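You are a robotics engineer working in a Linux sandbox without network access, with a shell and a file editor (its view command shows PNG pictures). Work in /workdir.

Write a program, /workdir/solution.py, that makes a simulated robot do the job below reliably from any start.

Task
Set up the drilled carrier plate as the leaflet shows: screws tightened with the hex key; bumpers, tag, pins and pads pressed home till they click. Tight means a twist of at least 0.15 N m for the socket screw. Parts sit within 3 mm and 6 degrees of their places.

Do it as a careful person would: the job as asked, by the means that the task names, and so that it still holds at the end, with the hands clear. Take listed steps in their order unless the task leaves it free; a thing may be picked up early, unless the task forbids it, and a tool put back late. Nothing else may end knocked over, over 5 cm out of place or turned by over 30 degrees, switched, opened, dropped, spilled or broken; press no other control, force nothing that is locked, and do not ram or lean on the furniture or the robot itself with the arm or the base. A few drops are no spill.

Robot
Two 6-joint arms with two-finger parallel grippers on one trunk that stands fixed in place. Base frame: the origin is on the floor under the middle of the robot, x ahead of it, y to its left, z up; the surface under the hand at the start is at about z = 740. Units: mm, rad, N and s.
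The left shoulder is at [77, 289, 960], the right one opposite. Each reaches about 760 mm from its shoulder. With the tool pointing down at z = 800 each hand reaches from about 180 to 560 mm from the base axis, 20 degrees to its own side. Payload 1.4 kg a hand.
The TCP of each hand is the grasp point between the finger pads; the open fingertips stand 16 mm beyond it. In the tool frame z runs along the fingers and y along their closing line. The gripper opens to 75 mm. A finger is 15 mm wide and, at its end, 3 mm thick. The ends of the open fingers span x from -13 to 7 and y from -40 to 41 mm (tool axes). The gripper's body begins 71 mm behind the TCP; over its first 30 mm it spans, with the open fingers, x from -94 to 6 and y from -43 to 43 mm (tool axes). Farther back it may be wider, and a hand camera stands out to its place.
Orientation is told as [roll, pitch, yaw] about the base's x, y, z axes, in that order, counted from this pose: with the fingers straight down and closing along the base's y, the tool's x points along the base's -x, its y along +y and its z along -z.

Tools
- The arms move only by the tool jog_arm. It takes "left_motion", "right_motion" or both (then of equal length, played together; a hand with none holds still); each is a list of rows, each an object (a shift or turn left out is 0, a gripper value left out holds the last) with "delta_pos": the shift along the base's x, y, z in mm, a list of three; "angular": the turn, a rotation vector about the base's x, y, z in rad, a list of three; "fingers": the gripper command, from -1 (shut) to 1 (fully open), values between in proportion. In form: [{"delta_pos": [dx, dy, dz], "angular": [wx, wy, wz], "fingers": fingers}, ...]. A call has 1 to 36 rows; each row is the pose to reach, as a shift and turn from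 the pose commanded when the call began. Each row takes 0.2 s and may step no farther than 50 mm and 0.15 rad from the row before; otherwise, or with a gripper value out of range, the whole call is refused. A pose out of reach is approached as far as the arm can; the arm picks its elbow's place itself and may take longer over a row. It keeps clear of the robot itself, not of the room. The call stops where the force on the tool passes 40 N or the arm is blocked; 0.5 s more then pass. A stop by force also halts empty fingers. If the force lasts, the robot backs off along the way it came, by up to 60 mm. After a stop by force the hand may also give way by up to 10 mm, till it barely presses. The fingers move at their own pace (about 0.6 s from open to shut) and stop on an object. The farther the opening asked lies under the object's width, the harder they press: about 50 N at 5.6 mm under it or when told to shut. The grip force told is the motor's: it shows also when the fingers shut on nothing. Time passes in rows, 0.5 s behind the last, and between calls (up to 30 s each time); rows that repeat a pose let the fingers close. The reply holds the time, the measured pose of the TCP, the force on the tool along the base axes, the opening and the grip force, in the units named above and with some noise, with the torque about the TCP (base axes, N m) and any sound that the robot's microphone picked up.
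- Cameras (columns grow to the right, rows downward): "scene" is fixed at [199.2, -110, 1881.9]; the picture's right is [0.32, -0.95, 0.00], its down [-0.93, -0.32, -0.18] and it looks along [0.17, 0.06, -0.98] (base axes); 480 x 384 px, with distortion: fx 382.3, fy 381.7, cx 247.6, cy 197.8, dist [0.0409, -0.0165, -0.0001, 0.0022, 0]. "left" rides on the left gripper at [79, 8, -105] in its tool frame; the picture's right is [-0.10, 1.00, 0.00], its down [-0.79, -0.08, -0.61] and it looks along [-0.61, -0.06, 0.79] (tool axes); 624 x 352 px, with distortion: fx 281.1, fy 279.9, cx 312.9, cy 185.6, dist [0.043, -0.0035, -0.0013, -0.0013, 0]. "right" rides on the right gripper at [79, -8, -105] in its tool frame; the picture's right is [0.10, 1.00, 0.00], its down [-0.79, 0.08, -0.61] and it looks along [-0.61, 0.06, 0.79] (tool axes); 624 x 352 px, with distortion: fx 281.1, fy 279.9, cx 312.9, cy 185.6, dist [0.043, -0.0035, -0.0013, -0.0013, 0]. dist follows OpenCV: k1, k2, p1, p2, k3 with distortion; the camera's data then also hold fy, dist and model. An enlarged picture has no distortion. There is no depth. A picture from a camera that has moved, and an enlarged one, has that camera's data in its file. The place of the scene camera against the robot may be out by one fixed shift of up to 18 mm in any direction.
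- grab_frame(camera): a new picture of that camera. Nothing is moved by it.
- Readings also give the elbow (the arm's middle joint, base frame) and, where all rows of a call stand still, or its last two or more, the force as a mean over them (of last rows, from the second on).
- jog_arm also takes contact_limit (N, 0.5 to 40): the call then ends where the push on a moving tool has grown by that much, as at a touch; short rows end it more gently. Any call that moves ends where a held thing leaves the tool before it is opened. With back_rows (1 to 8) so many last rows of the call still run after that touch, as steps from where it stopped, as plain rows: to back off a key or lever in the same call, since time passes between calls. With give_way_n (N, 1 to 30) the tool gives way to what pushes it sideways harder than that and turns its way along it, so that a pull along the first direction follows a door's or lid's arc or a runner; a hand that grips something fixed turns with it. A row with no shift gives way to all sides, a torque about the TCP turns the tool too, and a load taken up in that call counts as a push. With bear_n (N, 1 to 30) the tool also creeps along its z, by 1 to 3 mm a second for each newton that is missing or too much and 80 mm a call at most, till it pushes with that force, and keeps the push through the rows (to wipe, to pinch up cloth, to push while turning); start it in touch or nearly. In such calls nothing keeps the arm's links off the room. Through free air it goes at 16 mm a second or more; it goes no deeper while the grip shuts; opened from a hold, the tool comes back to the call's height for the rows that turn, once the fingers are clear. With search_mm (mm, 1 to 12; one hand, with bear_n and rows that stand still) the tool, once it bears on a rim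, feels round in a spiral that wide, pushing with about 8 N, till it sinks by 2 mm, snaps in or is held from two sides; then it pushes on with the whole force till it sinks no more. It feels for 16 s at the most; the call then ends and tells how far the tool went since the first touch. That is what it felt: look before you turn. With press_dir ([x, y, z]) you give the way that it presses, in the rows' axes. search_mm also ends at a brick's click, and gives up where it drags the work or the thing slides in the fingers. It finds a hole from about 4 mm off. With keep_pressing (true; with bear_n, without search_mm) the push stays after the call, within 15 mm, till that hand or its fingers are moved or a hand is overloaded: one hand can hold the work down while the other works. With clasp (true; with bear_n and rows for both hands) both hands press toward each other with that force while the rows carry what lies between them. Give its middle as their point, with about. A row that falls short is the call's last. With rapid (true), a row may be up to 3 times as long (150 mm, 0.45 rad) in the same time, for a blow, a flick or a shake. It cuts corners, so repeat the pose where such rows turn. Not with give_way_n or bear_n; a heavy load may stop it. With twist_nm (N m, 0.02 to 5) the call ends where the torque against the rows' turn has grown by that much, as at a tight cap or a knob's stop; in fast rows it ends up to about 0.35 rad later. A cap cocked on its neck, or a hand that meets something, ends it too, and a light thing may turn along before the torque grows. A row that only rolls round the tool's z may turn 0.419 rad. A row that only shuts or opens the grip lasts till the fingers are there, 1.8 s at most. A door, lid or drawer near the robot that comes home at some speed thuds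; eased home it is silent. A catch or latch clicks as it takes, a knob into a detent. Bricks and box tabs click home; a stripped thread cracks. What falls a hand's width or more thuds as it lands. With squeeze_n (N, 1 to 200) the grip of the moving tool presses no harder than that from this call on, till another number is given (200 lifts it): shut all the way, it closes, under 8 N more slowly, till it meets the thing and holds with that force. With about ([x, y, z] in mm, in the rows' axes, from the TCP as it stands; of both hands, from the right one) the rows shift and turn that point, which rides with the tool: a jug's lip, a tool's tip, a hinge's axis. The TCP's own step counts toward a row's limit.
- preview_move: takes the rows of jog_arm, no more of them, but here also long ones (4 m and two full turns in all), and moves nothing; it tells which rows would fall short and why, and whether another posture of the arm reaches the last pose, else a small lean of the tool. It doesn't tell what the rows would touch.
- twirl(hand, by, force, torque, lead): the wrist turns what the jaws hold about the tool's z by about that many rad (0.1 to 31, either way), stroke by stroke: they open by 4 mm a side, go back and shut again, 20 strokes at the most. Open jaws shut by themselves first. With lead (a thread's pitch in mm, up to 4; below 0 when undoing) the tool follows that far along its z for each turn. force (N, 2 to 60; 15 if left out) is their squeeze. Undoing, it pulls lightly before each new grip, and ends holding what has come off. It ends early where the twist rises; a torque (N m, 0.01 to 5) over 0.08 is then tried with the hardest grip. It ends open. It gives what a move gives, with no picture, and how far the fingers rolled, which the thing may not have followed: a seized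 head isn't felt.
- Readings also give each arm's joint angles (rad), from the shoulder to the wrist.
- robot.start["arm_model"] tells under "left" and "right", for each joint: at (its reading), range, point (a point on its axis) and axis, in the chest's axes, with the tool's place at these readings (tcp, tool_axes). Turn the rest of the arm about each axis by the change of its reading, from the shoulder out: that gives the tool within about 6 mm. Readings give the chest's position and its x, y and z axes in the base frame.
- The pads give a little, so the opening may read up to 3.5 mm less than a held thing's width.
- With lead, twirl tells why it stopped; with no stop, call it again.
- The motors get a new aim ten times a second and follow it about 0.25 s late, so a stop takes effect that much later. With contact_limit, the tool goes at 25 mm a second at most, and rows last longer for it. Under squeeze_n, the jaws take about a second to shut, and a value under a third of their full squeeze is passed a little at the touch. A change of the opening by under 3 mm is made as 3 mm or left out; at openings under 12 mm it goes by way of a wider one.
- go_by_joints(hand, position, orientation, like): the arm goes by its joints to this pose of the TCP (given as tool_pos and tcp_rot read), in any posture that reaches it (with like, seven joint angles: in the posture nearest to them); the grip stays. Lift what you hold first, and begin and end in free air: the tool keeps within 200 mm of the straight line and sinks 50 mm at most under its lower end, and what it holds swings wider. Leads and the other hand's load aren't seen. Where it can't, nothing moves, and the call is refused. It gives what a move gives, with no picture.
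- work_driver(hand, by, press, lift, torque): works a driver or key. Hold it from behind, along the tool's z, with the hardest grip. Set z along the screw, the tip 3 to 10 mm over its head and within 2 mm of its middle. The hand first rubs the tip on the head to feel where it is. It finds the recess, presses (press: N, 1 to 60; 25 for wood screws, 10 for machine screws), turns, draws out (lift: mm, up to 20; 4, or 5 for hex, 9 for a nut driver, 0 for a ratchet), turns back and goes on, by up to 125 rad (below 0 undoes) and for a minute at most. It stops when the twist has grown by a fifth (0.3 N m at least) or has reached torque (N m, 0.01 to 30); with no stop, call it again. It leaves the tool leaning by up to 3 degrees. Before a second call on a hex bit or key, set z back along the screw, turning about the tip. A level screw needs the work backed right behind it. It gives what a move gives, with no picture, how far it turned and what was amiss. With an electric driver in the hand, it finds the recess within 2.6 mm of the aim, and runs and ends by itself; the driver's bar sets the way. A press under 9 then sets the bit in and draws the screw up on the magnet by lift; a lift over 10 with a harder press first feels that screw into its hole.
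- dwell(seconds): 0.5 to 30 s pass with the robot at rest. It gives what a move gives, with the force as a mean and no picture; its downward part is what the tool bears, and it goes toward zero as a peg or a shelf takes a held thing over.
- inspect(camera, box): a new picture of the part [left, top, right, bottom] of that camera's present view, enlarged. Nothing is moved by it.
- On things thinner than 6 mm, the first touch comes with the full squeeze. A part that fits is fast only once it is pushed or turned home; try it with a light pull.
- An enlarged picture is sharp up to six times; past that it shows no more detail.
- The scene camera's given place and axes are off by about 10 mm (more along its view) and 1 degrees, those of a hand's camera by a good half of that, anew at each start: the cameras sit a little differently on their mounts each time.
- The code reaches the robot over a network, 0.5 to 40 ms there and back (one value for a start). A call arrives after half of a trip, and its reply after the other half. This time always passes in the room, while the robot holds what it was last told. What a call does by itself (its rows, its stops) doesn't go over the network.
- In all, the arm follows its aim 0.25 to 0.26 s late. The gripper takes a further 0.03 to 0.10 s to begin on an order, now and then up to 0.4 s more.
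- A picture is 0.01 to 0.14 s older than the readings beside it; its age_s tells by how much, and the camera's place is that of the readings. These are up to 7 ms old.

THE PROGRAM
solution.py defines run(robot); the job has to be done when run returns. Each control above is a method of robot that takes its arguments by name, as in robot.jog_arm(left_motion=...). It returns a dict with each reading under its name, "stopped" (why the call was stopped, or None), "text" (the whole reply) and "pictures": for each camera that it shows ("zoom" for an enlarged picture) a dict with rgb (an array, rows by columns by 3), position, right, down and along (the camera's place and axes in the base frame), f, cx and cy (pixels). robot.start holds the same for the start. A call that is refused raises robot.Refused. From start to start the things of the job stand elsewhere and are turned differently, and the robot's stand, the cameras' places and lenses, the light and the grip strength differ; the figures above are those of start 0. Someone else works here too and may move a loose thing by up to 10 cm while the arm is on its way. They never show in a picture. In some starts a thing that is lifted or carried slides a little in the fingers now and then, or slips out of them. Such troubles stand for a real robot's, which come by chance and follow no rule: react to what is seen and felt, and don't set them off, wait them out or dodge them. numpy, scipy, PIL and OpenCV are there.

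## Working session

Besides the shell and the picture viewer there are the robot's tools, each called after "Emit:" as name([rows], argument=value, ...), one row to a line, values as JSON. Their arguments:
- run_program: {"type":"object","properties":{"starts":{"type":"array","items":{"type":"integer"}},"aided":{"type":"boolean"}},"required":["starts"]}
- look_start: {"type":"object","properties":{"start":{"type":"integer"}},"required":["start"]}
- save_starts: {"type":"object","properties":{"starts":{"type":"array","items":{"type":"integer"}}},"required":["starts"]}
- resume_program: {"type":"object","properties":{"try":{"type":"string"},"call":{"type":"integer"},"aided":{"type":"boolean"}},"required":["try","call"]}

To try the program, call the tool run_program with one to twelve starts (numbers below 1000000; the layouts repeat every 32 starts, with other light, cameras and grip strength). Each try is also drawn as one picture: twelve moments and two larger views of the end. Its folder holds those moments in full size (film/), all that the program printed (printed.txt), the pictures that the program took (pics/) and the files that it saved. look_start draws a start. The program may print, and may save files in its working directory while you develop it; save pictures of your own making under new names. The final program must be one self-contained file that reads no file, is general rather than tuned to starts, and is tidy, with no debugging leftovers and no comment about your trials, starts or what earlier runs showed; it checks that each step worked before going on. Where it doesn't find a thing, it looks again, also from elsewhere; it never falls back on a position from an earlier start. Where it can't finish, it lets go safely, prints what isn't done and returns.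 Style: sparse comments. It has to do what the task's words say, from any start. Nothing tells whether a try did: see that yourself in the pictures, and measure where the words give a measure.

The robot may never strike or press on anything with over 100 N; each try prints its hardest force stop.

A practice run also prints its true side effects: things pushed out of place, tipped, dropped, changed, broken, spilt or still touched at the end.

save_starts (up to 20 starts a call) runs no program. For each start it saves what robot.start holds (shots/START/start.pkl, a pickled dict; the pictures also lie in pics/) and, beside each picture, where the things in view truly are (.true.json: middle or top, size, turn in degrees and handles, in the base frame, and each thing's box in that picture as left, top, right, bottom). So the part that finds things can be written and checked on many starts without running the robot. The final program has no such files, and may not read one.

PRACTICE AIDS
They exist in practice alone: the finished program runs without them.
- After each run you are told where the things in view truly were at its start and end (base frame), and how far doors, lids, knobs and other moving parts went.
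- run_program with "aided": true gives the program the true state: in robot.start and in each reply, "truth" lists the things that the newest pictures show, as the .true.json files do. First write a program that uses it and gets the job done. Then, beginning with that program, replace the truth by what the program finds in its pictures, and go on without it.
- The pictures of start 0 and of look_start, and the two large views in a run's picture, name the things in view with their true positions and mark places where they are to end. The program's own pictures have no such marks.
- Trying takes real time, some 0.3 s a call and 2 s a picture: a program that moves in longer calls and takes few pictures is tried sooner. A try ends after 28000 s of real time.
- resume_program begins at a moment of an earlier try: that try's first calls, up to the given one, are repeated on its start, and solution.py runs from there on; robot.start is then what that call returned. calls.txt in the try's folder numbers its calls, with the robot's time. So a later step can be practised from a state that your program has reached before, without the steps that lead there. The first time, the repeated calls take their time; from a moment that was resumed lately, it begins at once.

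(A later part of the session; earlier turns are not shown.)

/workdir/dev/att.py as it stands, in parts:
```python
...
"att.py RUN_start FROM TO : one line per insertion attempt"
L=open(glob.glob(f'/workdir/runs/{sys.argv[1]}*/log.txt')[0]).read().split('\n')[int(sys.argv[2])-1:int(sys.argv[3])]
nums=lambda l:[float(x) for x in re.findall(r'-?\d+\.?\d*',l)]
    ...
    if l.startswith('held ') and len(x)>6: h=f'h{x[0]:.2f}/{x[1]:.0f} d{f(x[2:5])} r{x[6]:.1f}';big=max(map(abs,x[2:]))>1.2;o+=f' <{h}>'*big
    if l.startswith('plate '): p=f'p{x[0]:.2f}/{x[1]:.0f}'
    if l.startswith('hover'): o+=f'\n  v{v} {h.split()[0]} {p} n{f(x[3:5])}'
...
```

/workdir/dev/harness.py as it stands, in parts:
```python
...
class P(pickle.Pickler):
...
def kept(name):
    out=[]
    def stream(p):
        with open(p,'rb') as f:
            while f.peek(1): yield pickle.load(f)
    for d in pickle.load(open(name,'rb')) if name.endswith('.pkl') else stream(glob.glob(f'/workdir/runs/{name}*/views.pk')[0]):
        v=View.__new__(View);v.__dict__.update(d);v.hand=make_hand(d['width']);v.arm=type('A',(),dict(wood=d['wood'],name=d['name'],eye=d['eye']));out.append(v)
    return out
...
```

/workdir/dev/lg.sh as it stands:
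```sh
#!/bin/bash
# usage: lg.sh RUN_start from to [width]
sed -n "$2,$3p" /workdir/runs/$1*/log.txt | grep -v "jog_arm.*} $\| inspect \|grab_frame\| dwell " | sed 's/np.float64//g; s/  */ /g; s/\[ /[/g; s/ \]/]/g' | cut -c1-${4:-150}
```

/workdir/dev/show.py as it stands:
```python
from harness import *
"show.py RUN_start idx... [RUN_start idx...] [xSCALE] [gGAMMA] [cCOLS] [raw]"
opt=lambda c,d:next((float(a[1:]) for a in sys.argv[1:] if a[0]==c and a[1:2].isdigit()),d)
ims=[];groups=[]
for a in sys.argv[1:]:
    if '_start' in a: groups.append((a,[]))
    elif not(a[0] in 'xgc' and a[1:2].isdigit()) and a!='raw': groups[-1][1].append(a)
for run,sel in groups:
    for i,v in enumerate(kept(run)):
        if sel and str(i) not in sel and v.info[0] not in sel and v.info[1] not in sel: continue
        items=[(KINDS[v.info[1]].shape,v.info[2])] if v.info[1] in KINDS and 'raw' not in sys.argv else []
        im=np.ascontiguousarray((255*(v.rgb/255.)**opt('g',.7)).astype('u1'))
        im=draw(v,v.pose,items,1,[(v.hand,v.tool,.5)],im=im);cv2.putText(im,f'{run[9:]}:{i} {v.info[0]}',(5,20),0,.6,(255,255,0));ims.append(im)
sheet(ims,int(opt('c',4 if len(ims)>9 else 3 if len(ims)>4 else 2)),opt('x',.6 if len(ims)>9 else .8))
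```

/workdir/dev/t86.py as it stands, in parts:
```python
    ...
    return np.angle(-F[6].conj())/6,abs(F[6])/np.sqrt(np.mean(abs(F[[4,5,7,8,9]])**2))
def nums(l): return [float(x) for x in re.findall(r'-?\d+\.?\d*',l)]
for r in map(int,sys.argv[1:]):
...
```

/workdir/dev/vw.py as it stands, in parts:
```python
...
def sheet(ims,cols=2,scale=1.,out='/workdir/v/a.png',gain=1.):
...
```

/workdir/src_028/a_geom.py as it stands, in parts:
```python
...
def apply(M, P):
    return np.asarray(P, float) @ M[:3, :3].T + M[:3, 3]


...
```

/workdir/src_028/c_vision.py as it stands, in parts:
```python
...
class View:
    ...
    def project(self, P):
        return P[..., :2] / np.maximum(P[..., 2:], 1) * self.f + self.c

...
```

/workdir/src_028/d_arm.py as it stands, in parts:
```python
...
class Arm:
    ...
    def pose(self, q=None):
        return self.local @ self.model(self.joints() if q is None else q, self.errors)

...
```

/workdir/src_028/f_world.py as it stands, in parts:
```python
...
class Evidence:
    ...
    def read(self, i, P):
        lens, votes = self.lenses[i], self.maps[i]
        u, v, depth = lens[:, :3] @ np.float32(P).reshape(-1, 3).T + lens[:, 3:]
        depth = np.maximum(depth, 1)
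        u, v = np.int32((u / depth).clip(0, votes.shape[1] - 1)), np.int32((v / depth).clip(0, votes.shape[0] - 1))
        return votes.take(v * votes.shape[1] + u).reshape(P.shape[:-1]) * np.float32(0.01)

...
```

```bash
cd /workdir/dev; for s in 99 101 112; do echo "## $s"; n=$(grep -n "===== the key block" ../runs/028_start$s/log.txt | head -1 | cut -d: -f1); bash lg.sh 028_start$s $n $((n+110)) 130 | grep -v "^\[v\|^hover\|^plate" | head -42; done
```

```text
## 99
===== the key block hex key [] lean 44.41 2.76 t 850.4
held hex key 0.81 96 [-0.24 -0.02 0.38 0.06 0.01 -0.08]
tip 0.46 42 0.33 [0.63 -0.14 0.]
touch [-2.19 -8.12 38.31]
wiggled [-3.55 -7.02 37.08]
held hex key 0.86 86 [0.22 -0. -0.32 0.03 -0. -0.03]
tip 0.49 42 0.18 [-0.46 -0.04 0.]
peck 0 [-0.4 -7.99 0.] [-5.07 -7.05 35.] slide [-2.26 0.12 -1.63]
touch [1.48 -1.76 34.26]
wiggled [6.86 0.31 24.45]
held hex key 0.85 68 [-0.78 -0. -1.09 0.01 -0. -0.02]
tip 0.13 42 -0.22 [-2.25 0.04 0.03]
peck 1 [0. 0. 0.] [13.36 0.52 27.67] slide [5.22 -0.27 4.]
touch [-3.92 -1.29 39.53]
wiggled [-5.14 -1.03 39.89]
slid 0.12 86 0.83 86
held hex key 0.83 86 [0.65 0. 4.26 -0.04 0. -0.06]
tip 0.6 42 0.29 [-1.17 0.06 0.01]
peck 2 [0. 0. 0.] [-11.33 -0.65 35.] slide [-2.23 0.1 -1.58]
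touch [1.94 -0.3 35.09]
wiggled [2.94 0.6 34.51]
held hex key 0.87 96 [-0.79 -0. -1.13 -0.04 -0.01 0.03]
tip 0.54 42 0.22 [1.66 -0.03 0.02]
peck 3 [0. 0. 0.] [2.13 0.55 35.] slide [-0.68 0.03 -0.51]
touch [-0.31 -0.72 36.21]
wiggled [-1.58 -0.86 35.06]
held hex key 0.88 96 [-0.04 -0. -0.66 -0.03 -0.01 0.01]
tip 0.6 42 0.28 [2.01 -0.03 0.02]
peck 4 [0. 0. 0.] [-0.43 -1.15 35.] slide [-0.71 0.03 -0.54]
touch [1.1 -0.75 35.26]
wiggled [1.82 -1.76 35.44]
held hex key 0.84 86 [0.19 -0. -0.96 0.02 -0. -0.04]
tip 0.52 42 0.23 [-0.14 -0.1 0.]
peck 5 [0. 0. 0.] [1.66 -0.24 35.] slide [-1. 0.04 -0.73]
touch [-0.84 1.29 35.97]
wiggled [-1.14 3.23 34.46]
held hex key 0.82 86 [0.08 -0. -1.1 0.03 -0. -0.04]
## 101
===== the key block hex key [] lean 39.29 1.88 t 979.5
held hex key 0.68 100 [0.18 0.1 -0.07 -0.51 -0.01 0.67]
tip 0.72 42 0.67 [0.26 -1.33 0.01]
touch [4.07 8.13 35.25]
wiggled [3.13 7.56 35.18]
held hex key 0.63 100 [-0.02 0.07 0.07 -0.36 -0. 0.44]
tip 0.57 42 0.26 [-0.14 -0.84 0.]
peck 0 [0.39 7.99 0.] [1.99 7.37 35.] slide [0.36 -0.02 -0.31]
touch [-0.61 0.24 34.45]
wiggled [-12.06 -1.4 14.32]
held hex key 0.63 100 [-0.12 0. -0.11 -0.34 -0. 0.41]
tip 0.0 42 -0.28 [-0.01 -0.11 0.]
peck 1 [0. 0. 0.] [-13.68 0.1 18.71] slide [-4.27 0.2 4.]
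touch [4.7 -0. 38.67]
wiggled [4.92 -1.66 39.25]
slid 0.13 100 0.66 100
held hex key 0.66 100 [-0.28 0.29 4.81 -0.39 -0. 0.47]
tip 0.53 42 0.19 [0.67 -2.19 0.03]
peck 2 [0. 0. 0.] [7.67 1.13 35.] slide [0.61 -0.03 -0.51]
touch [-0.91 1.79 34.68]
wiggled [-0.9 1.12 34.86]
held hex key 0.67 100 [-0.18 -0.1 -0.44 0.04 -0. -0.03]
tip 0.64 42 0.3 [0.28 -1.99 0.02]
peck 3 [0. 0. 0.] [-0.97 -1.52 35.] slide [0.41 -0.03 -0.35]
touch [3.05 2.29 35.38]
wiggled [1.76 0.79 35.61]
held hex key 0.62 100 [-0.08 -0.04 -0.22 -0.37 -0. 0.49]
tip 0.57 42 0.25 [-0.23 -0.79 0.]
peck 4 [0. 0. 0.] [1.15 0.54 35.] slide [0.32 -0.01 -0.27]
touch [-0.72 0.14 35.53]
wiggled [-1.25 -0.04 35.62]
held hex key 0.62 100 [-0.09 -0.01 -0.17 -0.35 -0. 0.45]
tip 0.49 42 0.18 [-0.21 -0.76 0.]
peck 5 [0. 0. 0.] [-1.74 0.87 35.] slide [0.1 -0. -0.08]
touch [0.49 0.82 35.27]
wiggled [-0.09 0.04 35.14]
held hex key 0.66 100 [0.01 0.02 -0.13 -0.17 -0. 0.21]
## 112
===== the key block hex key [] lean 40.47 2.08 t 1056.8
held hex key 0.68 106 [-0.82 0.07 1.15 -0.1 0.04 0.4]
tip 0.74 57 0.73 [-0.85 -0.72 0.01]
touch [0.85 8.77 39.44]
wiggled [-0.52 6.36 34.62]
held hex key 0.7 96 [-0.11 -0.01 0.07 -0.12 0. 0.21]
tip 0.4 57 0.09 [-0.33 -0.39 0.]
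peck 0 [-0.58 7.98 0.] [-0.58 6.86 35.] slide [0.2 0.02 -0.15]
touch [-0.35 1.37 34.98]
wiggled [-8.81 -2.97 16.02]
held hex key 0.66 97 [-0.08 -0.02 -0.01 -0.03 0. 0.13]
tip 0.04 57 -0.26 [0.25 0.39 0.]
peck 1 [0. 0. 0.] [-14.81 0. 20.02] slide [-4.86 -0.35 4.]
touch [4.94 5.2 38.88]
wiggled [5.84 4.13 38.96]
slid 0.12 96 0.7 105
held hex key 0.7 105 [-0.87 0.22 5.65 0.58 0.14 0.53]
tip 0.51 57 0.27 [0.32 -0.62 0.]
peck 2 [0. 0. 0.] [11.08 4.5 35.] slide [0.47 0.03 -0.35]
touch [-0.1 1.71 34.36]
wiggled [-0.43 0.74 34.56]
held hex key 0.69 102 [-0.16 -0.05 -0.31 -0.12 -0. 0.22]
tip 0.48 57 0.17 [-0.4 -0.32 0.]
peck 3 [0. 0. 0.] [0.55 1.39 35.] slide [0.23 0.02 -0.18]
touch [0.64 0.64 37.07]
wiggled [-0.08 -0.48 35.05]
held hex key 0.69 101 [-0.07 -0.01 -0.11 -0.02 -0. 0.09]
tip 0.57 57 0.37 [-0.66 -0.47 0.]
peck 4 [0. 0. 0.] [-0.13 -0.64 35.] slide [0.19 0.02 -0.15]
touch [0.44 0.81 35.98]
wiggled [1.51 0.71 34.87]
held hex key 0.72 99 [0.06 -0.01 -0.26 -0.11 -0.01 0.18]
tip 0.46 57 0.16 [0.15 -0.23 0.]
peck 5 [0. 0. 0.] [1.2 0.59 35.] slide [0.25 0.03 -0.19]
touch [1.26 -0.05 35.19]
wiggled [0.75 -2.9 35.07]
held hex key 0.73 98 [0.06 -0. -0.28 -0.02 -0.01 0.09]
```

```bash
cd /workdir/dev; cat > ky.py <<'E'
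import sys,re,glob
"ky.py RUN_start [maxlines]: key stage, one line per peck"
L=open(glob.glob(f'/workdir/runs/{sys.argv[1]}*/log.txt')[0]).read().replace('np.float64','').split('\n')
nums=lambda l:[float(x) for x in re.findall(r'-?\d+\.?\d*',l)]
f=lambda x:','.join(f'{v:.1f}' for v in x);o='';on=False;v='';t=''
for i,l in enumerate(L):
    x=nums(l);m=re.match(r'\d+ jog_arm ([\d.]+)',l)
    if m: t=m[1]
    if l.startswith('key '): on=True
    if l.startswith('===== tag'): break
    if not on: continue
    if l.startswith('[v'): v=l[2:].split()[0]
    if l.startswith(('key ','tighten','=====','trouble','closed','examine','held up','lowered')): o+=f'\n{l[:90]} v{v} t{t} L{i+1}'
    if l.startswith('socket'): o+=f'\n socket {x[0]:.2f} {x[1]:.0f} v{v}'
    if l.startswith('slid'): o+=' SLID'
    if l.startswith('tip'): o+=f' (tip {x[2]:.2f} {f(x[3:5])})'
    if l.startswith('plate') and x[0]<.5: o+=f' p{x[0]:.2f}/{x[1]:.0f}'
    if l.startswith('touch'): o+=f'\n  t{f(x)}'
    if l.startswith('wiggled'): o+=f' w{f(x)}'
    if l.startswith('peck'): o+=f' -> {f(x[4:6])} v{v}'
    if l.startswith('turn '): o+=f' [{x[0]:.0f} z{x[3]:.1f} {x[9]:.2f}]'
    if l.startswith('out'): o+=f' out t{t}'
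print('\n'.join(o.split('\n')[:int((sys.argv[2:]or[999])[0])]))
E
for s in 97 99 101; do echo "## $s"; python ky.py 028_start$s 42; done
```

```text
## 97

key left 53.0 v t692.7 L632
examine hex key 0.64 0.62 196 [-1.74  0.71 -0.  ] [ 1.21 -0.3 ] v60 t702.9 L637
examine hex key 0.56 0.6 212 [0.43 0.82 0.28] [1.56 0.3 ] v61 t704.9 L641
closed 71.0 72 56.9 [-1.63 -0.12 -0.38 -0.11 -0.22 -0.13] v61 t711.6 L649
tighten [  51.78 -105.  ] v62 t715.0 L655 (tip 0.52 -1.0,0.2)
 socket 0.57 27 v66 (tip 0.54 0.2,0.0)
  t-0.5,3.3,4.9 w-0.7,2.9,4.5 (tip 0.71 -0.1,0.1) -> 0.4,4.4 v72
  t-1.6,1.1,4.0 w-1.8,0.2,3.9 (tip 0.80 -0.5,0.1) -> -1.3,0.8 v75
  t0.1,0.2,4.0 w1.3,0.8,4.0 (tip 0.78 -0.7,0.1) -> 0.3,-1.6 v78
  t0.2,0.8,4.3 w0.4,-1.4,2.8 (tip 0.59 0.2,0.1) -> 0.1,-0.0 v81
  t-0.1,1.6,4.4 w0.1,1.5,3.8 (tip 0.53 1.6,-0.0) -> 0.1,0.1 v84
  t1.5,0.2,5.0 w1.0,-0.5,5.0 (tip 0.74 1.1,-0.1) -> 2.5,-0.2 v87
  t0.2,1.2,3.8 w0.1,0.9,3.5 (tip 0.79 -0.2,-0.0) -> 0.5,0.5 v90
  t-0.1,0.4,5.5 w-1.0,-0.3,3.8 (tip 0.80 -0.5,0.0) -> -0.7,-0.2 v93
  t-0.7,1.5,4.5 w-0.8,1.0,3.8 (tip 0.79 -0.6,0.1) -> -0.3,0.4 v96
  t-0.0,-0.2,4.0 w-0.5,-1.6,3.6 (tip 0.78 -0.4,0.1) -> 0.1,-2.3 v99
  t1.5,-0.4,3.9 w-0.3,-1.3,3.9 (tip 0.78 -0.3,0.1) -> 0.7,-0.8 v102
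  t0.2,0.6,3.9 w-0.2,-1.1,3.7 (tip 0.80 -0.3,0.1) -> -0.2,-1.4 v105 [27 z4.7 0.02] [28 z14.8 0.01] out t822.2 (tip 0.56 -0.2,0.1)
 socket 0.57 59 v109 (tip 0.41 -0.6,0.1)
  t1.4,3.8,4.7 w2.0,3.5,4.6 (tip 0.51 0.3,0.1) -> 3.4,3.5 v115
  t-0.5,-0.8,3.9 w-0.5,-0.3,4.0 (tip 0.75 -0.4,0.1) -> -0.5,-0.1 v118
  t-0.0,0.7,3.7 w-0.3,-0.1,4.0 (tip 0.74 -0.7,0.1) -> -0.2,0.1 v121
  t0.2,0.8,3.9 w1.7,0.3,-1.0 [-15 z-1.0 0.12] [-27 z-1.1 0.22] [-34 z-0.9 0.13] [-45 z-0.6 0.34] [-47 z-0.8 0.36] [-43 z-1.3 -0.02] [-44 z-1.4 0.01] [-43 z-1.4 -0.01] [-45 z-1.3 0.22] [-40 z19.5 -0.04] out t881.2 (tip 0.57 -1.8,0.1)
tighten [357.29 270.  ] v124 t881.2 L965 (tip 0.51 0.7,0.1)
 socket 0.61 16 v128 (tip 0.49 0.1,0.1)
  t3.8,1.1,5.1 w3.3,1.1,5.0 (tip 0.67 -0.1,0.1) -> 4.8,0.2 v134
  t0.6,1.6,3.5 w-1.1,-0.0,4.0 (tip 0.69 -2.0,0.2) -> -2.0,-0.6 v137
  t0.3,-0.3,4.2 w0.9,-1.6,-0.9 [301 z-1.0 0.02] [286 z-1.3 0.03] [271 z-1.0 0.13] [269 z-1.1 0.14] [271 z-1.2 0.03] [271 z0.2 -0.05] [270 z18.1 0.02] out t926.7 (tip 0.54 0.2,0.3)
 socket 0.61 34 v141
  t3.4,1.3,5.9 w2.5,1.2,5.4 (tip 0.71 0.4,0.1) -> 4.2,-0.1 v144
  t-0.1,1.1,4.2 w-0.8,-0.5,4.1 (tip 0.75 -1.4,0.2) -> -0.8,-1.0 v147
  t1.1,1.7,3.8 w1.7,-1.4,-0.6 [319 z-0.7 0.23] [313 z-0.8 0.37] [312 z-0.8 0.24] [305 z-0.8 0.36] [304 z-0.8 0.40] [308 z-1.1 -0.06] [307 z0.6 0.03] [307 z0.9 -0.01] [306 z3.8 0.06] [308 z37.2 -0.02] out t974.9 (tip 0.50 -1.3,0.2)
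===== the key block hex key [('left', False, 72, 38)] lean 37.86 2.91 t 983.7 v151 t983.7 L1125
examine hex key 0.18 -0.9 272 [-1.01 -4.39 -0.7 ] [ 0.61 -0.1 ] v152 t986.6 L1129
trouble the hex key is not where it was v152 t986.6 L1130
===== the key block hex key [('left', False, 72, 11)] lean 74.86 11.87 t 1107.1 v152 t1107.1 L1184
examine hex key 0.63 0.83 294 [-1.3   1.94 -1.7 ] [57.07 -3.36] v153 t1112.0 L1188
examine hex key 0.64 0.78 291 [ 0.61 -0.27 -0.35] [57.07 -3.32] v154 t1113.7 L1192
closed 71.0 72 56.8 [ 1.09 -1.08  0.77 -0.12  0.02  0.21] v154 t1120.5 L1200 (tip -0.00 0.0,0.0) p0.00/0 (tip -0.00 -0.0,0.0) p0.00/0
trouble the key block is not seen v161 t1128.8 L1222
===== the key block hex key [] lean 74.95 11.27 t 1150.1 v161 t1150.1 L1231 (tip -0.00 -0.0,0.0) p0.00/0 (tip 0.00 0.0,-0.0) p0.00/0
## 99

key left 45.0 v t712.8 L674
examine hex key 0.71 0.86 175 [-2.25  0.65 -1.06] [-0.53 -0.41] v65 t723.3 L679
examine hex key 0.55 0.52 229 [ 0.24 -0.48  0.45] [ 1.44 -0.25] v66 t725.3 L683
closed 71.1 72 53.9 [-1.12  0.02 -0.5  -0.36 -0.06  0.22] v66 t731.2 L690
tighten [234.28  70.  ] v67 t734.9 L696 SLID (tip 0.37 -1.9,0.0)
 socket 0.00 51 v71
  t-1.1,1.1,4.5 w-1.7,0.1,3.2 (tip 0.70 0.3,-0.1) -> -0.9,2.4 v74
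  t-0.2,0.1,5.5 w-0.7,0.5,3.7 (tip 0.80 0.1,-0.1) -> -1.2,-0.6 v77
  t0.5,0.7,3.1 w-0.3,-0.7,-1.3 [216 z-1.3 0.03] [202 z-1.1 0.00] [187 z-1.4 0.13] [176 z-1.3 0.27] [171 z-1.5 0.33] [169 z-1.5 0.39] [172 z-0.5 0.00] [172 z1.2 0.00] [172 z2.0 0.04] [171 z12.8 0.04] out t779.1 (tip 0.21 9.7,-0.4)
tighten [182.29  90.  ] v80 t779.1 L777 (tip 0.51 0.6,-0.1)
 socket 0.73 38 v84 (tip 0.67 -0.2,-0.1)
  t1.3,1.5,3.6 w-0.7,3.0,3.4 (tip 0.75 0.1,-0.1) -> 0.5,4.1 v90
  t1.2,-1.1,5.2 w1.2,-0.1,-0.6 [143 z-1.3 0.04] [128 z-1.2 0.04] [113 z-1.2 0.02] [98 z-1.2 0.03] [90 z-1.2 0.06] [91 z-0.9 0.01] [91 z7.5 0.00] out t815.3 (tip 0.53 -0.0,-0.1)
 socket 0.70 38 v94 (tip 0.64 0.2,-0.1)
  t1.4,3.2,5.3 w0.7,2.5,4.0 (tip 0.78 0.1,-0.1) -> 0.9,3.5 v100
  t1.7,-0.4,3.4 w0.8,-0.1,-0.8 [143 z-0.9 0.14] [133 z-0.9 0.29] [129 z-0.9 0.36] [128 z-1.0 0.35] [131 z-1.4 0.04] [132 z1.8 -0.05] [131 z23.5 0.01] out t850.4 (tip 0.47 0.1,-0.1)
===== the key block hex key [] lean 44.41 2.76 t 850.4 v103 t850.4 L902 (tip 0.33 0.6,-0.1)
  t-2.2,-8.1,38.3 w-3.5,-7.0,37.1 (tip 0.18 -0.5,-0.0) -> -5.1,-7.0 v109
  t1.5,-1.8,34.3 w6.9,0.3,24.4 (tip -0.22 -2.2,0.0) p0.38/209 -> 13.4,0.5 v112
  t-3.9,-1.3,39.5 w-5.1,-1.0,39.9 SLID (tip 0.29 -1.2,0.1) p0.29/176 -> -11.3,-0.7 v115
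  t1.9,-0.3,35.1 w2.9,0.6,34.5 (tip 0.22 1.7,-0.0) p0.37/194 -> 2.1,0.6 v118
  t-0.3,-0.7,36.2 w-1.6,-0.9,35.1 (tip 0.28 2.0,-0.0) p0.37/192 -> -0.4,-1.1 v121
  t1.1,-0.8,35.3 w1.8,-1.8,35.4 (tip 0.23 -0.1,-0.1) p0.31/189 -> 1.7,-0.2 v124
  t-0.8,1.3,36.0 w-1.1,3.2,34.5 (tip 0.27 0.1,-0.2) p0.33/192 -> -0.9,3.1 v127
  t-0.8,0.4,34.9 w0.7,1.3,34.9 (tip 0.18 -0.1,-0.1) p0.35/192 -> 0.1,0.9 v130
  t-1.0,-1.5,35.3 w-1.0,-1.0,35.0 (tip 0.25 -0.1,-0.2) p0.36/195 -> -1.5,-0.9 v133
  t0.1,-1.5,35.1 w2.1,-0.8,34.7 (tip 0.09 1.0,-0.3) p0.35/195 -> 1.8,-0.1 v136
  t-2.1,-1.5,36.3 w-2.3,-0.2,34.8 (tip 0.21 0.6,-0.4) p0.37/192 -> -3.0,-0.6 v139
  t-0.3,-0.4,35.2 w1.7,1.1,34.7 (tip 0.18 1.3,-0.5) p0.38/188 -> 0.9,1.1 v142
trouble the hex key does not find the hole in its block v142 t961.4 L1095
===== the key block hex key [] lean 45.35 2.93 t 978.5 v142 t978.5 L1104 (tip 0.16 -1.2,-0.5) p0.12/122 (tip 0.19 -1.7,-0.5)
  t-7.1,-6.4,42.7 w-7.4,-4.8,42.4 (tip 0.15 -2.0,-0.3) -> -12.4,-5.7 v151
  t-0.3,-2.8,37.5 w-0.5,-1.4,37.5 SLID (tip 0.18 -1.1,-0.4) -> -0.9,-0.5 v154
  t-0.3,0.1,37.0 w17.1,-0.6,13.5 SLID (tip -0.21 4.5,0.1) p0.22/272 -> 26.8,-1.1 v157
  t6.4,-1.5,33.1 w11.4,-0.7,17.0 SLID (tip -0.09 2.7,0.2) -> 7.9,0.7 v160
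  t-7.0,0.2,40.5 w-7.9,2.2,39.9 SLID (tip 0.18 -1.2,-0.2) -> -17.0,0.6 v163
  t0.3,-1.8,33.9 w11.7,-0.8,18.8 (tip -0.26 -0.2,-0.5) p0.34/273 -> 16.8,-1.3 v166
  t-5.8,-1.6,40.4 w-6.9,0.4,40.5 SLID (tip 0.22 -1.0,-0.2) p0.25/155 -> -13.1,0.8 v169
  t-1.4,-0.7,37.0 w-0.4,1.5,35.0 (tip 0.18 0.8,-0.3) p0.33/189 -> -2.1,1.6 v172
  t0.3,-1.0,35.5 w2.0,0.3,35.3 (tip 0.13 1.7,-0.4) p0.36/192 -> 3.2,0.4 v175
  t-1.4,-1.8,34.8 w-1.7,-1.4,34.8 (tip 0.17 1.0,-0.3) p0.33/196 -> -0.9,-1.5 v178
## 101

key left 38.98 v t747.3 L718
examine hex key 0.71 0.81 285 [ 1.37 -0.71 -0.38] [ 0.27 -0.11] v74 t757.3 L723
examine hex key 0.65 0.47 272 [ 0.16 -0.62 -0.06] [0.87 0.17] v75 t759.3 L727
closed 71.2 72 57.4 [ 1.55 -0.5   0.66  0.13  0.11  0.12] v75 t764.3 L733
tighten [ 66.78 -95.  ] v76 t767.7 L739 (tip 0.63 0.8,-0.5)
 socket 0.69 35 v80 (tip 0.78 -0.3,-0.4)
  t-1.8,0.6,4.3 w-1.4,0.7,3.9 (tip 0.76 -0.0,-0.3) -> -1.3,2.8 v86
  t1.0,0.8,3.8 w0.6,-0.4,3.6 (tip 0.86 -0.1,-0.3) -> 0.4,-1.4 v89
  t0.7,-0.3,4.5 w1.2,0.0,2.9 (tip 0.78 0.2,-0.3) -> 0.2,0.0 v92
  t0.1,1.3,4.5 w0.2,-0.4,4.1 (tip 0.74 0.9,-0.4) -> 0.3,0.1 v95
  t-0.0,2.5,3.7 w0.5,0.9,3.8 (tip 0.73 0.3,-0.3) -> 0.2,0.1 v98
  t0.3,0.7,4.4 w-0.0,-0.9,3.9 (tip 0.76 0.2,-0.4) -> 0.2,0.1 v101
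  t1.4,0.6,5.5 w0.9,-1.2,5.5 (tip 0.83 -0.2,-0.4) -> 1.8,-0.5 v104
  t1.4,2.7,3.6 w1.1,1.3,3.1 (tip 0.72 -0.6,-0.4) -> 0.2,0.1 v107
  t0.4,2.6,5.3 w1.0,1.6,5.0 (tip 0.72 0.3,-0.4) -> 2.1,3.1 v110
  t0.1,2.4,4.5 w-0.0,0.7,4.2 (tip 0.84 -0.6,-0.4) -> -0.2,0.0 v113
  t1.4,1.9,3.3 w1.2,1.2,2.9 (tip 0.76 -0.1,-0.5) -> 0.2,0.1 v116
  t-0.0,0.3,4.4 w-0.0,0.1,4.2 (tip 0.71 0.7,-0.5) -> 0.2,0.1 v119 [35 z5.8 0.02] out t872.0 (tip 0.65 -0.4,-0.8)
 socket 0.56 2 v123
  t-2.9,2.1,4.2 w-3.3,1.4,3.8 (tip 0.71 -0.3,-0.5) -> -3.2,2.1 v126
  t0.2,1.8,3.6 w-1.2,-1.0,3.8 (tip 0.81 -0.1,-0.6) -> -1.2,-1.9 v129
  t0.6,1.3,2.9 w0.6,-0.2,2.6 (tip 0.63 0.3,-0.5) -> 0.2,0.2 v132
  t2.0,0.6,5.7 w1.6,-0.4,5.4 (tip 0.79 0.9,-0.3) -> 2.4,-0.5 v135
  t-1.7,0.7,4.0 w-1.9,0.5,3.7 (tip 0.82 -0.6,-0.5) -> -1.5,0.7 v138
  t1.5,1.5,4.2 w0.6,0.6,-0.9 [47 z-0.9 0.01] [32 z-1.1 0.16] [23 z-1.0 0.33] [21 z-1.0 0.34] [24 z-0.9 0.00] [24 z-0.4 0.03] [24 z-0.3 -0.01] [23 z-0.5 0.11] [26 z7.9 -0.03] out t942.1 (tip 0.53 -0.8,-0.9)
tighten [ 12.29 -85.  ] v141 t942.1 L1067 (tip 0.53 -0.5,-1.1)
 socket 0.73 10 v145
  t-0.2,0.1,3.5 w-1.2,-1.0,3.3 (tip 0.84 -0.0,-0.7) -> -0.8,1.5 v148
  t2.1,1.9,0.1 w1.3,0.5,-0.9 [-5 z-1.0 0.07] [-19 z-1.1 0.23] [-25 z-1.1 0.33] [-28 z-1.1 0.38] [-24 z-1.0 0.03] [-24 z-0.7 -0.05] [-24 z-0.7 0.07] [-25 z-0.9 0.03] [-23 z0.6 -0.02] [-24 z1.6 0.07] [-22 z24.7 0.00] out t979.5 (tip 0.53 -0.1,-1.3)
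===== the key block hex key [] lean 39.29 1.88 t 979.5 v151 t979.5 L1134 (tip 0.67 0.3,-1.3)
  t4.1,8.1,35.2 w3.1,7.6,35.2 (tip 0.26 -0.1,-0.8) -> 2.0,7.4 v157
  t-0.6,0.2,34.5 w-12.1,-1.4,14.3 (tip -0.28 -0.0,-0.1) p0.43/268 -> -13.7,0.1 v160
  t4.7,-0.0,38.7 w4.9,-1.7,39.2 SLID (tip 0.19 0.7,-2.2) p0.41/193 -> 7.7,1.1 v163
  t-0.9,1.8,34.7 w-0.9,1.1,34.9 (tip 0.30 0.3,-2.0) p0.49/199 -> -1.0,-1.5 v166
  t3.0,2.3,35.4 w1.8,0.8,35.6 (tip 0.25 -0.2,-0.8) p0.46/204 -> 1.1,0.5 v169
  t-0.7,0.1,35.5 w-1.2,-0.0,35.6 (tip 0.18 -0.2,-0.8) -> -1.7,0.9 v172
  t0.5,0.8,35.3 w-0.1,0.0,35.1 (tip 0.31 -0.3,-1.2) p0.48/202 -> -0.6,-0.7 v175
  t-0.2,2.1,34.7 w-1.6,0.3,35.1 (tip 0.37 -0.1,-0.7) p0.49/198 -> -1.5,0.5 v178
  t0.9,1.4,35.6 w0.1,-0.0,35.1 (tip 0.27 -0.1,-0.7) p0.48/207 -> -0.3,0.1 v181
  t2.9,0.3,35.6 w2.0,-0.7,35.1 (tip 0.25 -0.1,-0.6) p0.45/204 -> 1.7,-0.4 v184
  t0.2,1.3,35.3 w0.5,0.1,35.0 (tip 0.20 -0.0,-0.6) p0.46/198 -> 0.4,1.6 v187
```

```bash
cd /workdir/dev; for s in 103 105 107 116; do echo "## $s"; python ky.py 028_start$s 200 | sed 's/(tip [^)]*)//g' | cut -c1-230 | awk '/===== the key block/{n++} n<1||c++<9'; done
```

```text
## 103

key left 44.95 v t995.9 L956
examine hex key 0.63 0.81 240 [ 0.51 -0.93 -1.18] [ 0.13 -0.36] v93 t1000.2 L960
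examine hex key 0.53 0.52 231 [1.21 0.05 0.28] [ 0.14 -0.4 ] v94 t1002.3 L964
closed 71.1 72 56.9 [ 0.43 -0.3  -1.01 -0.02  0.12 -0.03] v94 t1008.2 L971
tighten [254.28  90.  ] v95 t1011.7 L977 
 socket 0.75 15 v99 
  t-0.5,4.0,4.6 w0.1,3.6,4.8  -> 0.3,4.2 v105
  t-0.8,-0.3,3.8 w0.4,-0.5,4.0  -> 0.3,-0.8 v108
  t-1.5,0.8,4.0 w-0.6,0.1,3.9  -> -0.8,-0.1 v111
  t-0.5,-0.3,3.9 w1.1,0.5,2.3  -> 0.1,0.0 v114
  t-0.2,-1.0,5.1 w0.8,-1.4,5.5 SLID  -> 2.5,-1.3 v117
  t-1.9,0.1,3.9 w-1.9,0.7,3.9  -> -1.5,0.3 v120
  t-1.0,-0.3,3.9 w0.0,-0.5,3.9  -> -0.0,-1.0 v123
  t-0.1,1.4,3.9 w-0.2,1.3,4.2  -> -0.2,1.6 v126
  t-0.8,-1.1,4.0 w0.3,-1.0,4.1  -> 0.5,-1.5 v129
  t-0.0,-0.2,3.5 w1.3,0.5,2.7  -> 0.2,0.1 v132
  t-0.7,-0.0,4.7 w0.5,0.6,3.8  -> 0.2,0.1 v135
  t-0.4,-0.1,4.1 w0.2,-0.0,4.4 SLID  -> 0.1,-0.0 v138 [195 z4.4 -0.01] [194 z12.1 0.02] out t1123.9 
 socket 0.00 11 v142
  t-2.7,1.1,4.9 w-2.6,1.8,4.3  -> -2.3,2.4 v145
  t-0.2,-0.4,3.5 w-0.7,-0.9,3.7  -> -0.3,-0.4 v148
  t0.2,1.2,3.7 w0.8,-0.3,3.7  -> 1.1,-0.7 v151
  t-1.4,1.3,3.7 w-0.4,0.1,4.0  -> 0.1,-0.2 v154
  t0.7,1.9,3.1 w0.5,0.4,-1.2 [236 z-1.4 0.23] [229 z-1.3 0.30] [226 z-1.3 0.36] [224 z-1.5 0.35] [228 z-1.5 -0.04] [227 z-1.1 0.02] [228 z0.2 0.02] [227 z0.8 0.04] [228 z13.6 -0.02] out t1185.3 
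tighten [222.29  75.  ] v157 t1185.3 L1294 
 socket 0.00 28 v161
  t-0.9,1.1,3.3 w-1.4,0.6,3.4  -> -0.1,1.6 v164
  t1.2,1.3,2.2 w0.9,0.5,2.5  -> -0.2,-0.4 v167
  t-1.3,1.8,4.7 w-1.2,-1.1,3.9  -> -0.2,-0.4 v170
  t0.6,1.6,3.6 w-0.2,0.4,0.4 [193 z-0.1 0.07] [180 z-0.1 0.06] [166 z-0.3 0.04] [151 z0.0 0.03] [136 z-0.3 0.18] [127 z-0.4 0.34] [125 z-0.3 0.35] [129 z-0.7 -0.04] [128 z-0.9 0.02] [128 z-0.7 -0.01] [127 z-0.6 0.07] [129 z7.7 0.0
===== the key block hex key [] lean 47.99 3.44 t 1241.9 v173 t1241.9 L1394 
  t-1.2,-10.0,36.5 w-3.8,-9.5,36.7  -> -4.6,-8.7 v179
  t1.9,1.1,34.5 w11.1,2.0,18.9  p0.35/289 -> 16.9,0.2 v182
  t-5.5,-0.7,39.0 w-5.4,-0.1,40.0 SLID  p0.29/193 -> -12.0,0.0 v185
  t1.6,-0.2,35.2 w1.7,-0.3,35.0  p0.38/194 -> 0.5,-0.2 v188
  t-0.3,-1.0,34.7 w-0.7,-0.5,34.9  p0.38/204 -> -1.8,-0.2 v191
  t1.1,-0.1,34.7 w0.2,1.4,34.9  p0.39/195 -> -0.8,1.2 v194
  t0.1,-1.2,35.0 w0.1,-0.2,34.9  p0.39/197 -> -0.8,-1.3 v197
  t-0.5,-1.1,34.3 w1.9,-0.2,34.6 SLID  p0.40/202 -> 6.0,2.0 v200
## 105

key left 17.95 v t833.0 L750
examine hex key 0.55 0.81 283 [-0.24 -1.1   0.92] [ 5.05 -0.52] v75 t842.9 L755
examine hex key 0.58 0.81 275 [0.02 0.62 0.37] [ 4.36 -0.54] v76 t844.7 L759
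closed 71.1 72 54.0 [ 0.57  0.49 -0.12 -0.01  0.03 -0.07] v76 t848.9 L764
tighten [  56.78 -125.  ] v77 t852.3 L770 
 socket 0.65 59 v81 
  t-0.8,3.7,3.3 w0.0,4.1,3.4  -> -0.5,4.9 v87
  t-1.2,0.7,3.8 w-0.6,1.0,3.9  -> -0.8,0.5 v90
  t0.3,-1.6,3.6 w0.2,-0.5,1.4 [-16 z-1.2 0.00] [-30 z-1.0 0.03] [-45 z-1.1 0.04] [-60 z-1.0 0.07] [-74 z-1.0 0.20] [-82 z-1.0 0.30] [-85 z-1.0 0.35] [-87 z-0.9 0.37] [-83 z-1.1 0.01] [-83 z-0.4 -0.01] [-83 z1.0 0.03] [-84 z1.4 0.0
tighten [332.29 265.  ] v93 t901.2 L864 
 socket 0.56 8 v97 
  t2.2,2.0,3.6 w2.7,1.9,3.8  -> 3.2,2.9 v103
  t-0.1,0.8,3.9 w0.2,0.7,4.0  -> -1.1,-0.7 v106
  t-0.2,0.7,4.1 w-0.1,0.7,3.9  -> 1.6,2.0 v109
  t0.6,0.3,2.4 w1.0,0.4,-0.7 [293 z-0.8 0.02] [279 z-0.8 0.04] [265 z-0.9 0.00] [265 z-0.9 0.00] [265 z1.6 0.03] [265 z13.8 -0.06] out t946.3 
 socket 0.56 31 v113
  t1.9,2.5,4.6 w3.0,3.0,3.7  -> 2.5,3.2 v116
  t0.4,-1.1,5.7 w-0.1,0.1,-1.0 [316 z-1.1 0.06] [302 z-0.8 0.18] [293 z-0.9 0.23] [287 z-0.8 0.41] [286 z-0.8 0.44] [289 z-1.0 0.04] [290 z-0.9 0.01] [290 z-0.1 0.07] [290 z0.0 -0.01] [291 z7.0 0.00] out t980.5 
===== the key block hex key [] lean 14.08 0.11 t 980.5 v119 t980.5 L1015 
  t1.7,7.7,34.7 w1.8,8.0,33.5  -> 1.4,7.5 v125
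  t-0.3,1.2,33.7 w0.2,-0.6,25.5
lowered [ 0.66 -1.57  0.03] v125 t1001.4 L1048
examine hex key 0.6 0.8 272 [ 0.61  0.15 -1.64] [ 4.19 -0.24] v126 t1004.7 L1053
## 107

key left 44.99 v t854.1 L795
examine hex key 0.74 0.84 205 [-1.75  3.2   0.42] [-0.41 -0.23] v80 t864.1 L800
examine hex key 0.65 0.52 278 [-0.01  3.31  0.46] [-0.16  3.24] v81 t866.1 L804
closed 72.6 72 59.9 [-1.27 -0.2  -0.34 -0.06  0.09  0.12] v81 t873.7 L813
tighten [ 61.78 -95.  ] v82 t877.2 L819 SLID 
 socket 0.62 14 v86 
  t-0.7,3.2,4.5 w-0.4,3.1,4.5  -> 0.1,4.0 v92
  t-0.6,0.8,3.9 w-0.3,-1.1,3.9  -> 0.1,-1.2 v95
  t0.3,1.3,4.0 w0.4,0.7,4.0  -> 0.7,0.9 v98
  t-0.8,-0.1,4.2 w-0.4,-0.3,3.6  -> -0.3,-0.3 v101
  t0.9,0.2,4.0 w1.9,-0.6,2.9  -> 0.6,-0.5 v104
  t0.2,1.2,5.1 w0.7,-0.8,3.9  -> 0.6,-0.5 v107
  t-1.5,1.1,5.0 w0.3,1.0,4.6 SLID  -> 1.4,1.8 v110
  t-1.5,1.0,4.3 w-1.1,0.3,4.5  -> -0.7,0.1 v113
  t-1.4,0.9,4.3 w-1.1,0.3,3.9  -> -1.1,1.1 v116
  t0.3,2.1,3.8 w0.2,2.0,3.9  -> 0.1,1.8 v119
  t-1.1,0.5,3.9 w-0.4,-1.3,4.2  -> -0.1,-1.4 v122
  t0.1,-0.4,3.8 w1.0,-0.4,-1.0 [-1 z-1.2 0.04] [-16 z-1.1 0.03] [-31 z-1.2 0.01] [-46 z-0.9 -0.03] [-60 z-1.2 0.01] [-75 z-1.2 0.03] [-90 z-1.0 0.04] [-90 z0.8 -0.04] [-90 z7.6 -0.01] out t1002.5 
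 socket 0.63 41 v126 
  t-1.5,3.5,2.9 w-1.7,2.4,3.1  -> -2.3,3.8 v132
  t-0.3,0.3,4.1 w-0.1,0.4,4.4  -> -0.4,-0.8 v135
  t0.6,0.1,4.5 w1.2,-0.4,2.9  -> 0.1,-0.4 v138
  t-0.2,-0.2,5.5 w0.5,0.1,4.1 SLID  -> 0.1,-0.5 v141
  t0.8,0.3,4.0 w0.4,-0.4,3.9 SLID  -> -0.0,-0.5 v144
  t1.1,2.0,5.2 w1.3,1.0,5.2 SLID  -> 2.3,2.6 v147
  t-0.4,1.9,4.8 w0.2,-0.7,4.0  -> 0.1,-0.3 v150
  t0.2,1.8,4.1 w0.2,1.5,4.2 SLID  -> -0.1,1.9 v153
  t1.1,1.4,4.0 w1.4,0.9,2.8  -> 0.1,-0.4 v156
  t0.7,1.2,5.2 w1.6,1.2,5.4 SLID  -> 2.2,2.6 v159
  t0.2,0.1,4.9 w-0.2,-0.9,4.2  -> 0.0,-1.1 v162
  t-0.5,1.7,4.5 w0.2,1.5,4.2  -> -0.2,1.7 v165 [41 z5.1 -0.02] [41 z12.3 0.04] out t1111.5 
 socket 0.64 27 v169 
  t0.3,3.0,4.0 w-1.3,2.5,3.0  -> -2.6,2.8 v175
  t0.3,0.6,3.5 w0.9,-0.7,-1.0 [12 z-1.1 0.05] [-3 z-1.1 0.22] [-10 z-1.2 0.31] [-13 z-1.2 0.35] [-10 z-1.6 0.04] [-9 z-0.5 0.01] [-9 z1.2 0.03] [-10 z9.7 0.01] out t1147.2 
tighten [  7.29 -75.  ] v178 t1147.2 L1314 
 socket 0.60 24 v182 
  t2.5,1.8,3.7 w3.1,0.7,3.7  -> 2.9,1.7 v188
  t0.3,1.6,2.4 w0.5,-0.2,-1.4 [-51 z-1.4 0.26] [-56 z-1.6 0.36] [-57 z-1.3 0.33] [-54 z-1.6 -0.01] [-54 z-0.3 0.01] [-54 z-0.4 -0.01] [-55 z-0.2 0.13] [-52 z19.0 0.04] out t1183.6 
===== the key block hex key [] lean 46.39 3.13 t 1183.6 v191 t1183.6 L1383 
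  t3.4,8.3,36.8 w4.1,7.3,35.7  -> 5.1,6.3 v197
  t-1.1,0.3,35.5 w-1.6,-0.7,34.9  -> -1.8,-2.1 v200
  t-1.0,0.7,34.8 w-12.7,-1.1,15.2  p0.37/271 -> -16.7,0.8 v203
  t-5.2,1.4,29.2 w-9.2,1.7,13.4 SLID  -> -8.6,1.8 v206
  t9.5,1.8,39.4 w9.0,1.4,40.2 SLID  -> 18.2,0.3 v209
  t0.4,1.5,31.3 w-9.0,-0.1,15.2  p0.36/261 -> -16.1,1.6 v212
  t7.8,0.7,39.4 w8.9,-1.1,39.5 SLID  p0.25/134 -> 14.0,-2.0 v215
  t2.5,-0.3,34.6 w2.6,-1.4,35.0  p0.27/171 -> 3.6,-1.6 v218
## 116

key left 17.97 v t764.3 L728
examine hex key 0.52 0.79 282 [-1.05  1.47  1.02] [ 4.79 -0.9 ] v78 t774.5 L733
examine hex key 0.54 0.81 269 [ 0.52 -0.26  0.23] [ 4.52 -0.45] v79 t776.3 L737
closed 71.2 72 56.6 [-0.41 -0.58  0.35 -0.25  0.03  0.13] v79 t781.2 L743
tighten [  66.78 -115.  ] v80 t784.3 L749 
 socket 0.72 26 v84 
  t-1.2,2.4,3.4 w-1.7,2.3,3.4  -> -2.2,3.8 v90
  t-0.5,1.5,4.1 w-0.8,0.8,4.0  -> -1.2,-0.7 v93
  t0.6,1.1,3.5 w0.9,-0.1,-1.1 [11 z-1.1 0.02] [-3 z-1.2 0.03] [-18 z-1.1 0.02] [-33 z-1.2 0.05] [-48 z-1.1 0.03] [-63 z-1.1 0.05] [-77 z-1.3 0.03] [-92 z-1.1 0.08] [-105 z-1.1 0.19] [-114 z-1.1 0.28] [-117 z-1.1 0.35] [-118 z-1.1 
tighten [347.29 275.  ] v96 t840.7 L851 
 socket 0.57 30 v100 
  t-0.3,3.7,3.4 w0.0,2.8,3.3  -> 0.5,3.1 v106
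  t1.0,1.3,2.9 w1.2,1.3,-1.0 [315 z-0.7 0.04] [300 z-0.6 0.08] [287 z-0.6 0.27] [282 z-0.4 0.31] [279 z-0.4 0.34] [283 z-0.6 0.05] [283 z-0.6 -0.01] [283 z-0.6 -0.03] [282 z-0.4 0.13] [285 z3.1 0.03] [284 z9.6 0.04] out t879.1 
===== the key block hex key [] lean 13.57 0.1 t 879.1 v109 t879.1 L926 
trouble a straight move leaves the reach of the arm v112 t883.8 L936
===== the key block hex key [('left', False, 72, 15)] lean 14.96 0.79 t 898.5 v113 t898.5 L946
examine hex key 0.1 -0.24 347 [ 0.4  -3.38 -0.08] [0.76 2.82] v114 t900.7 L950
trouble the hex key is not where it was v114 t900.7 L951
===== rough hex key [('left', False, 40, 4)] lean 0 101.23 t 917.8 v114 t917.8 L962
examine hex key 0.57 0.68 427 [ 0.62 -1.36 -2.  ] [ 53.46 -20.27] v115 t922.4 L966
examine hex key 0.56 0.59 423 [ 0.05 -0.05  0.12] [ 53.56 -20.02] v116 t924.1 L970
closed 4.9 40.02 57.1 [ 1.41  0.47 -0.91  0.04  0.09  0.28] v116 t928.0 L975 SLID SLID SLID SLID
```

```bash
cd /workdir/dev; export OMP_NUM_THREADS=1 OPENBLAS_NUM_THREADS=1; python show.py 028_start97 66 109 128 028_start101 80 123 145 028_start99 71 84 94 raw g0.5 c3 x0.6
```

```text
(no output)
```

View /workdir/v/a.png

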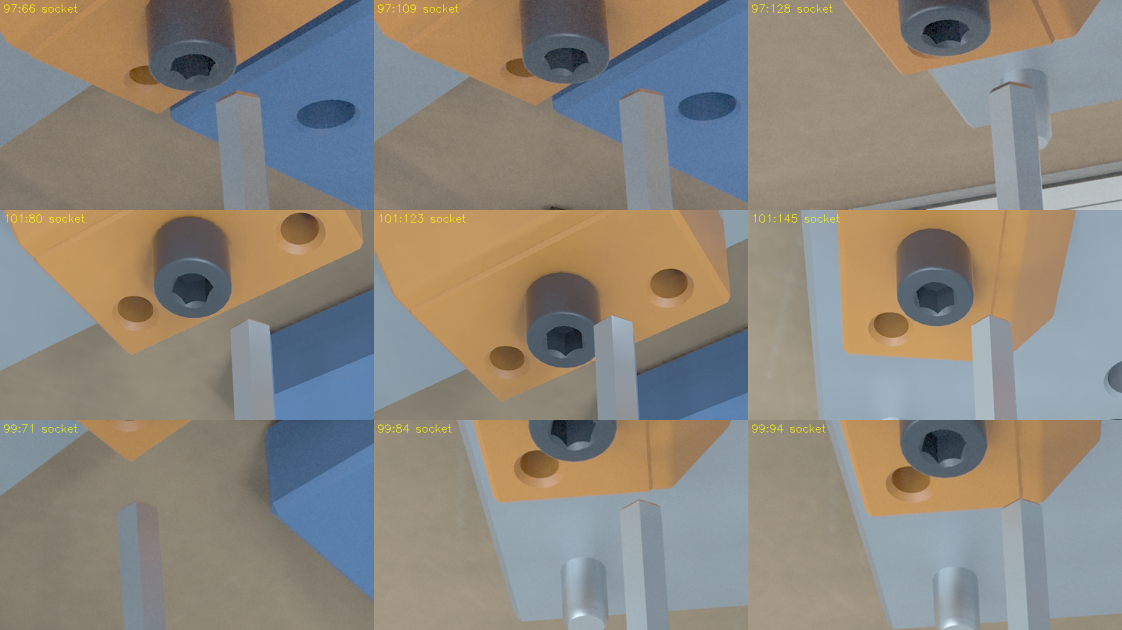

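```bash
cd /workdir/dev; export OMP_NUM_THREADS=1 OPENBLAS_NUM_THREADS=1; cat > t98.py <<'E'
from harness import *
def crop(v,P,r=9):
    uv=v.project(apply(inv(v.pose),P[None]))[0];s=v.f[0]*r/norm(P-v.pose[:3,3])
    M=np.array([[s/110,0,uv[0]-s],[0,s/110,uv[1]-s]]);return cv2.warpAffine((255*(v.rgb/255.)**.5).astype('u1'),M,(220,220),flags=cv2.WARP_INVERSE_MAP|cv2.INTER_CUBIC)
ims=[]
for run,idx in eval(sys.argv[1]):
    V=kept(run)
    for i in idx:
        v=V[i];P=v.info[2][:3,3]+(33*EZ if v.info[0]=='socket' else 0);im=crop(v,P);cv2.putText(im,f'{run[9:]}:{i} {v.info[0]}',(3,14),0,.45,(255,255,0));ims.append(im)
sheet(ims,7,1)
E
python t98.py "[('028_start97',(66,71,74,77,80,83,104)),('028_start101',(80,85,88,91,94,106,118)),('028_start103',(99,104,107,110,113,131,137)),('028_start107',(126,131,134,137,140,155,164))]"
```

```text
(no output)
```

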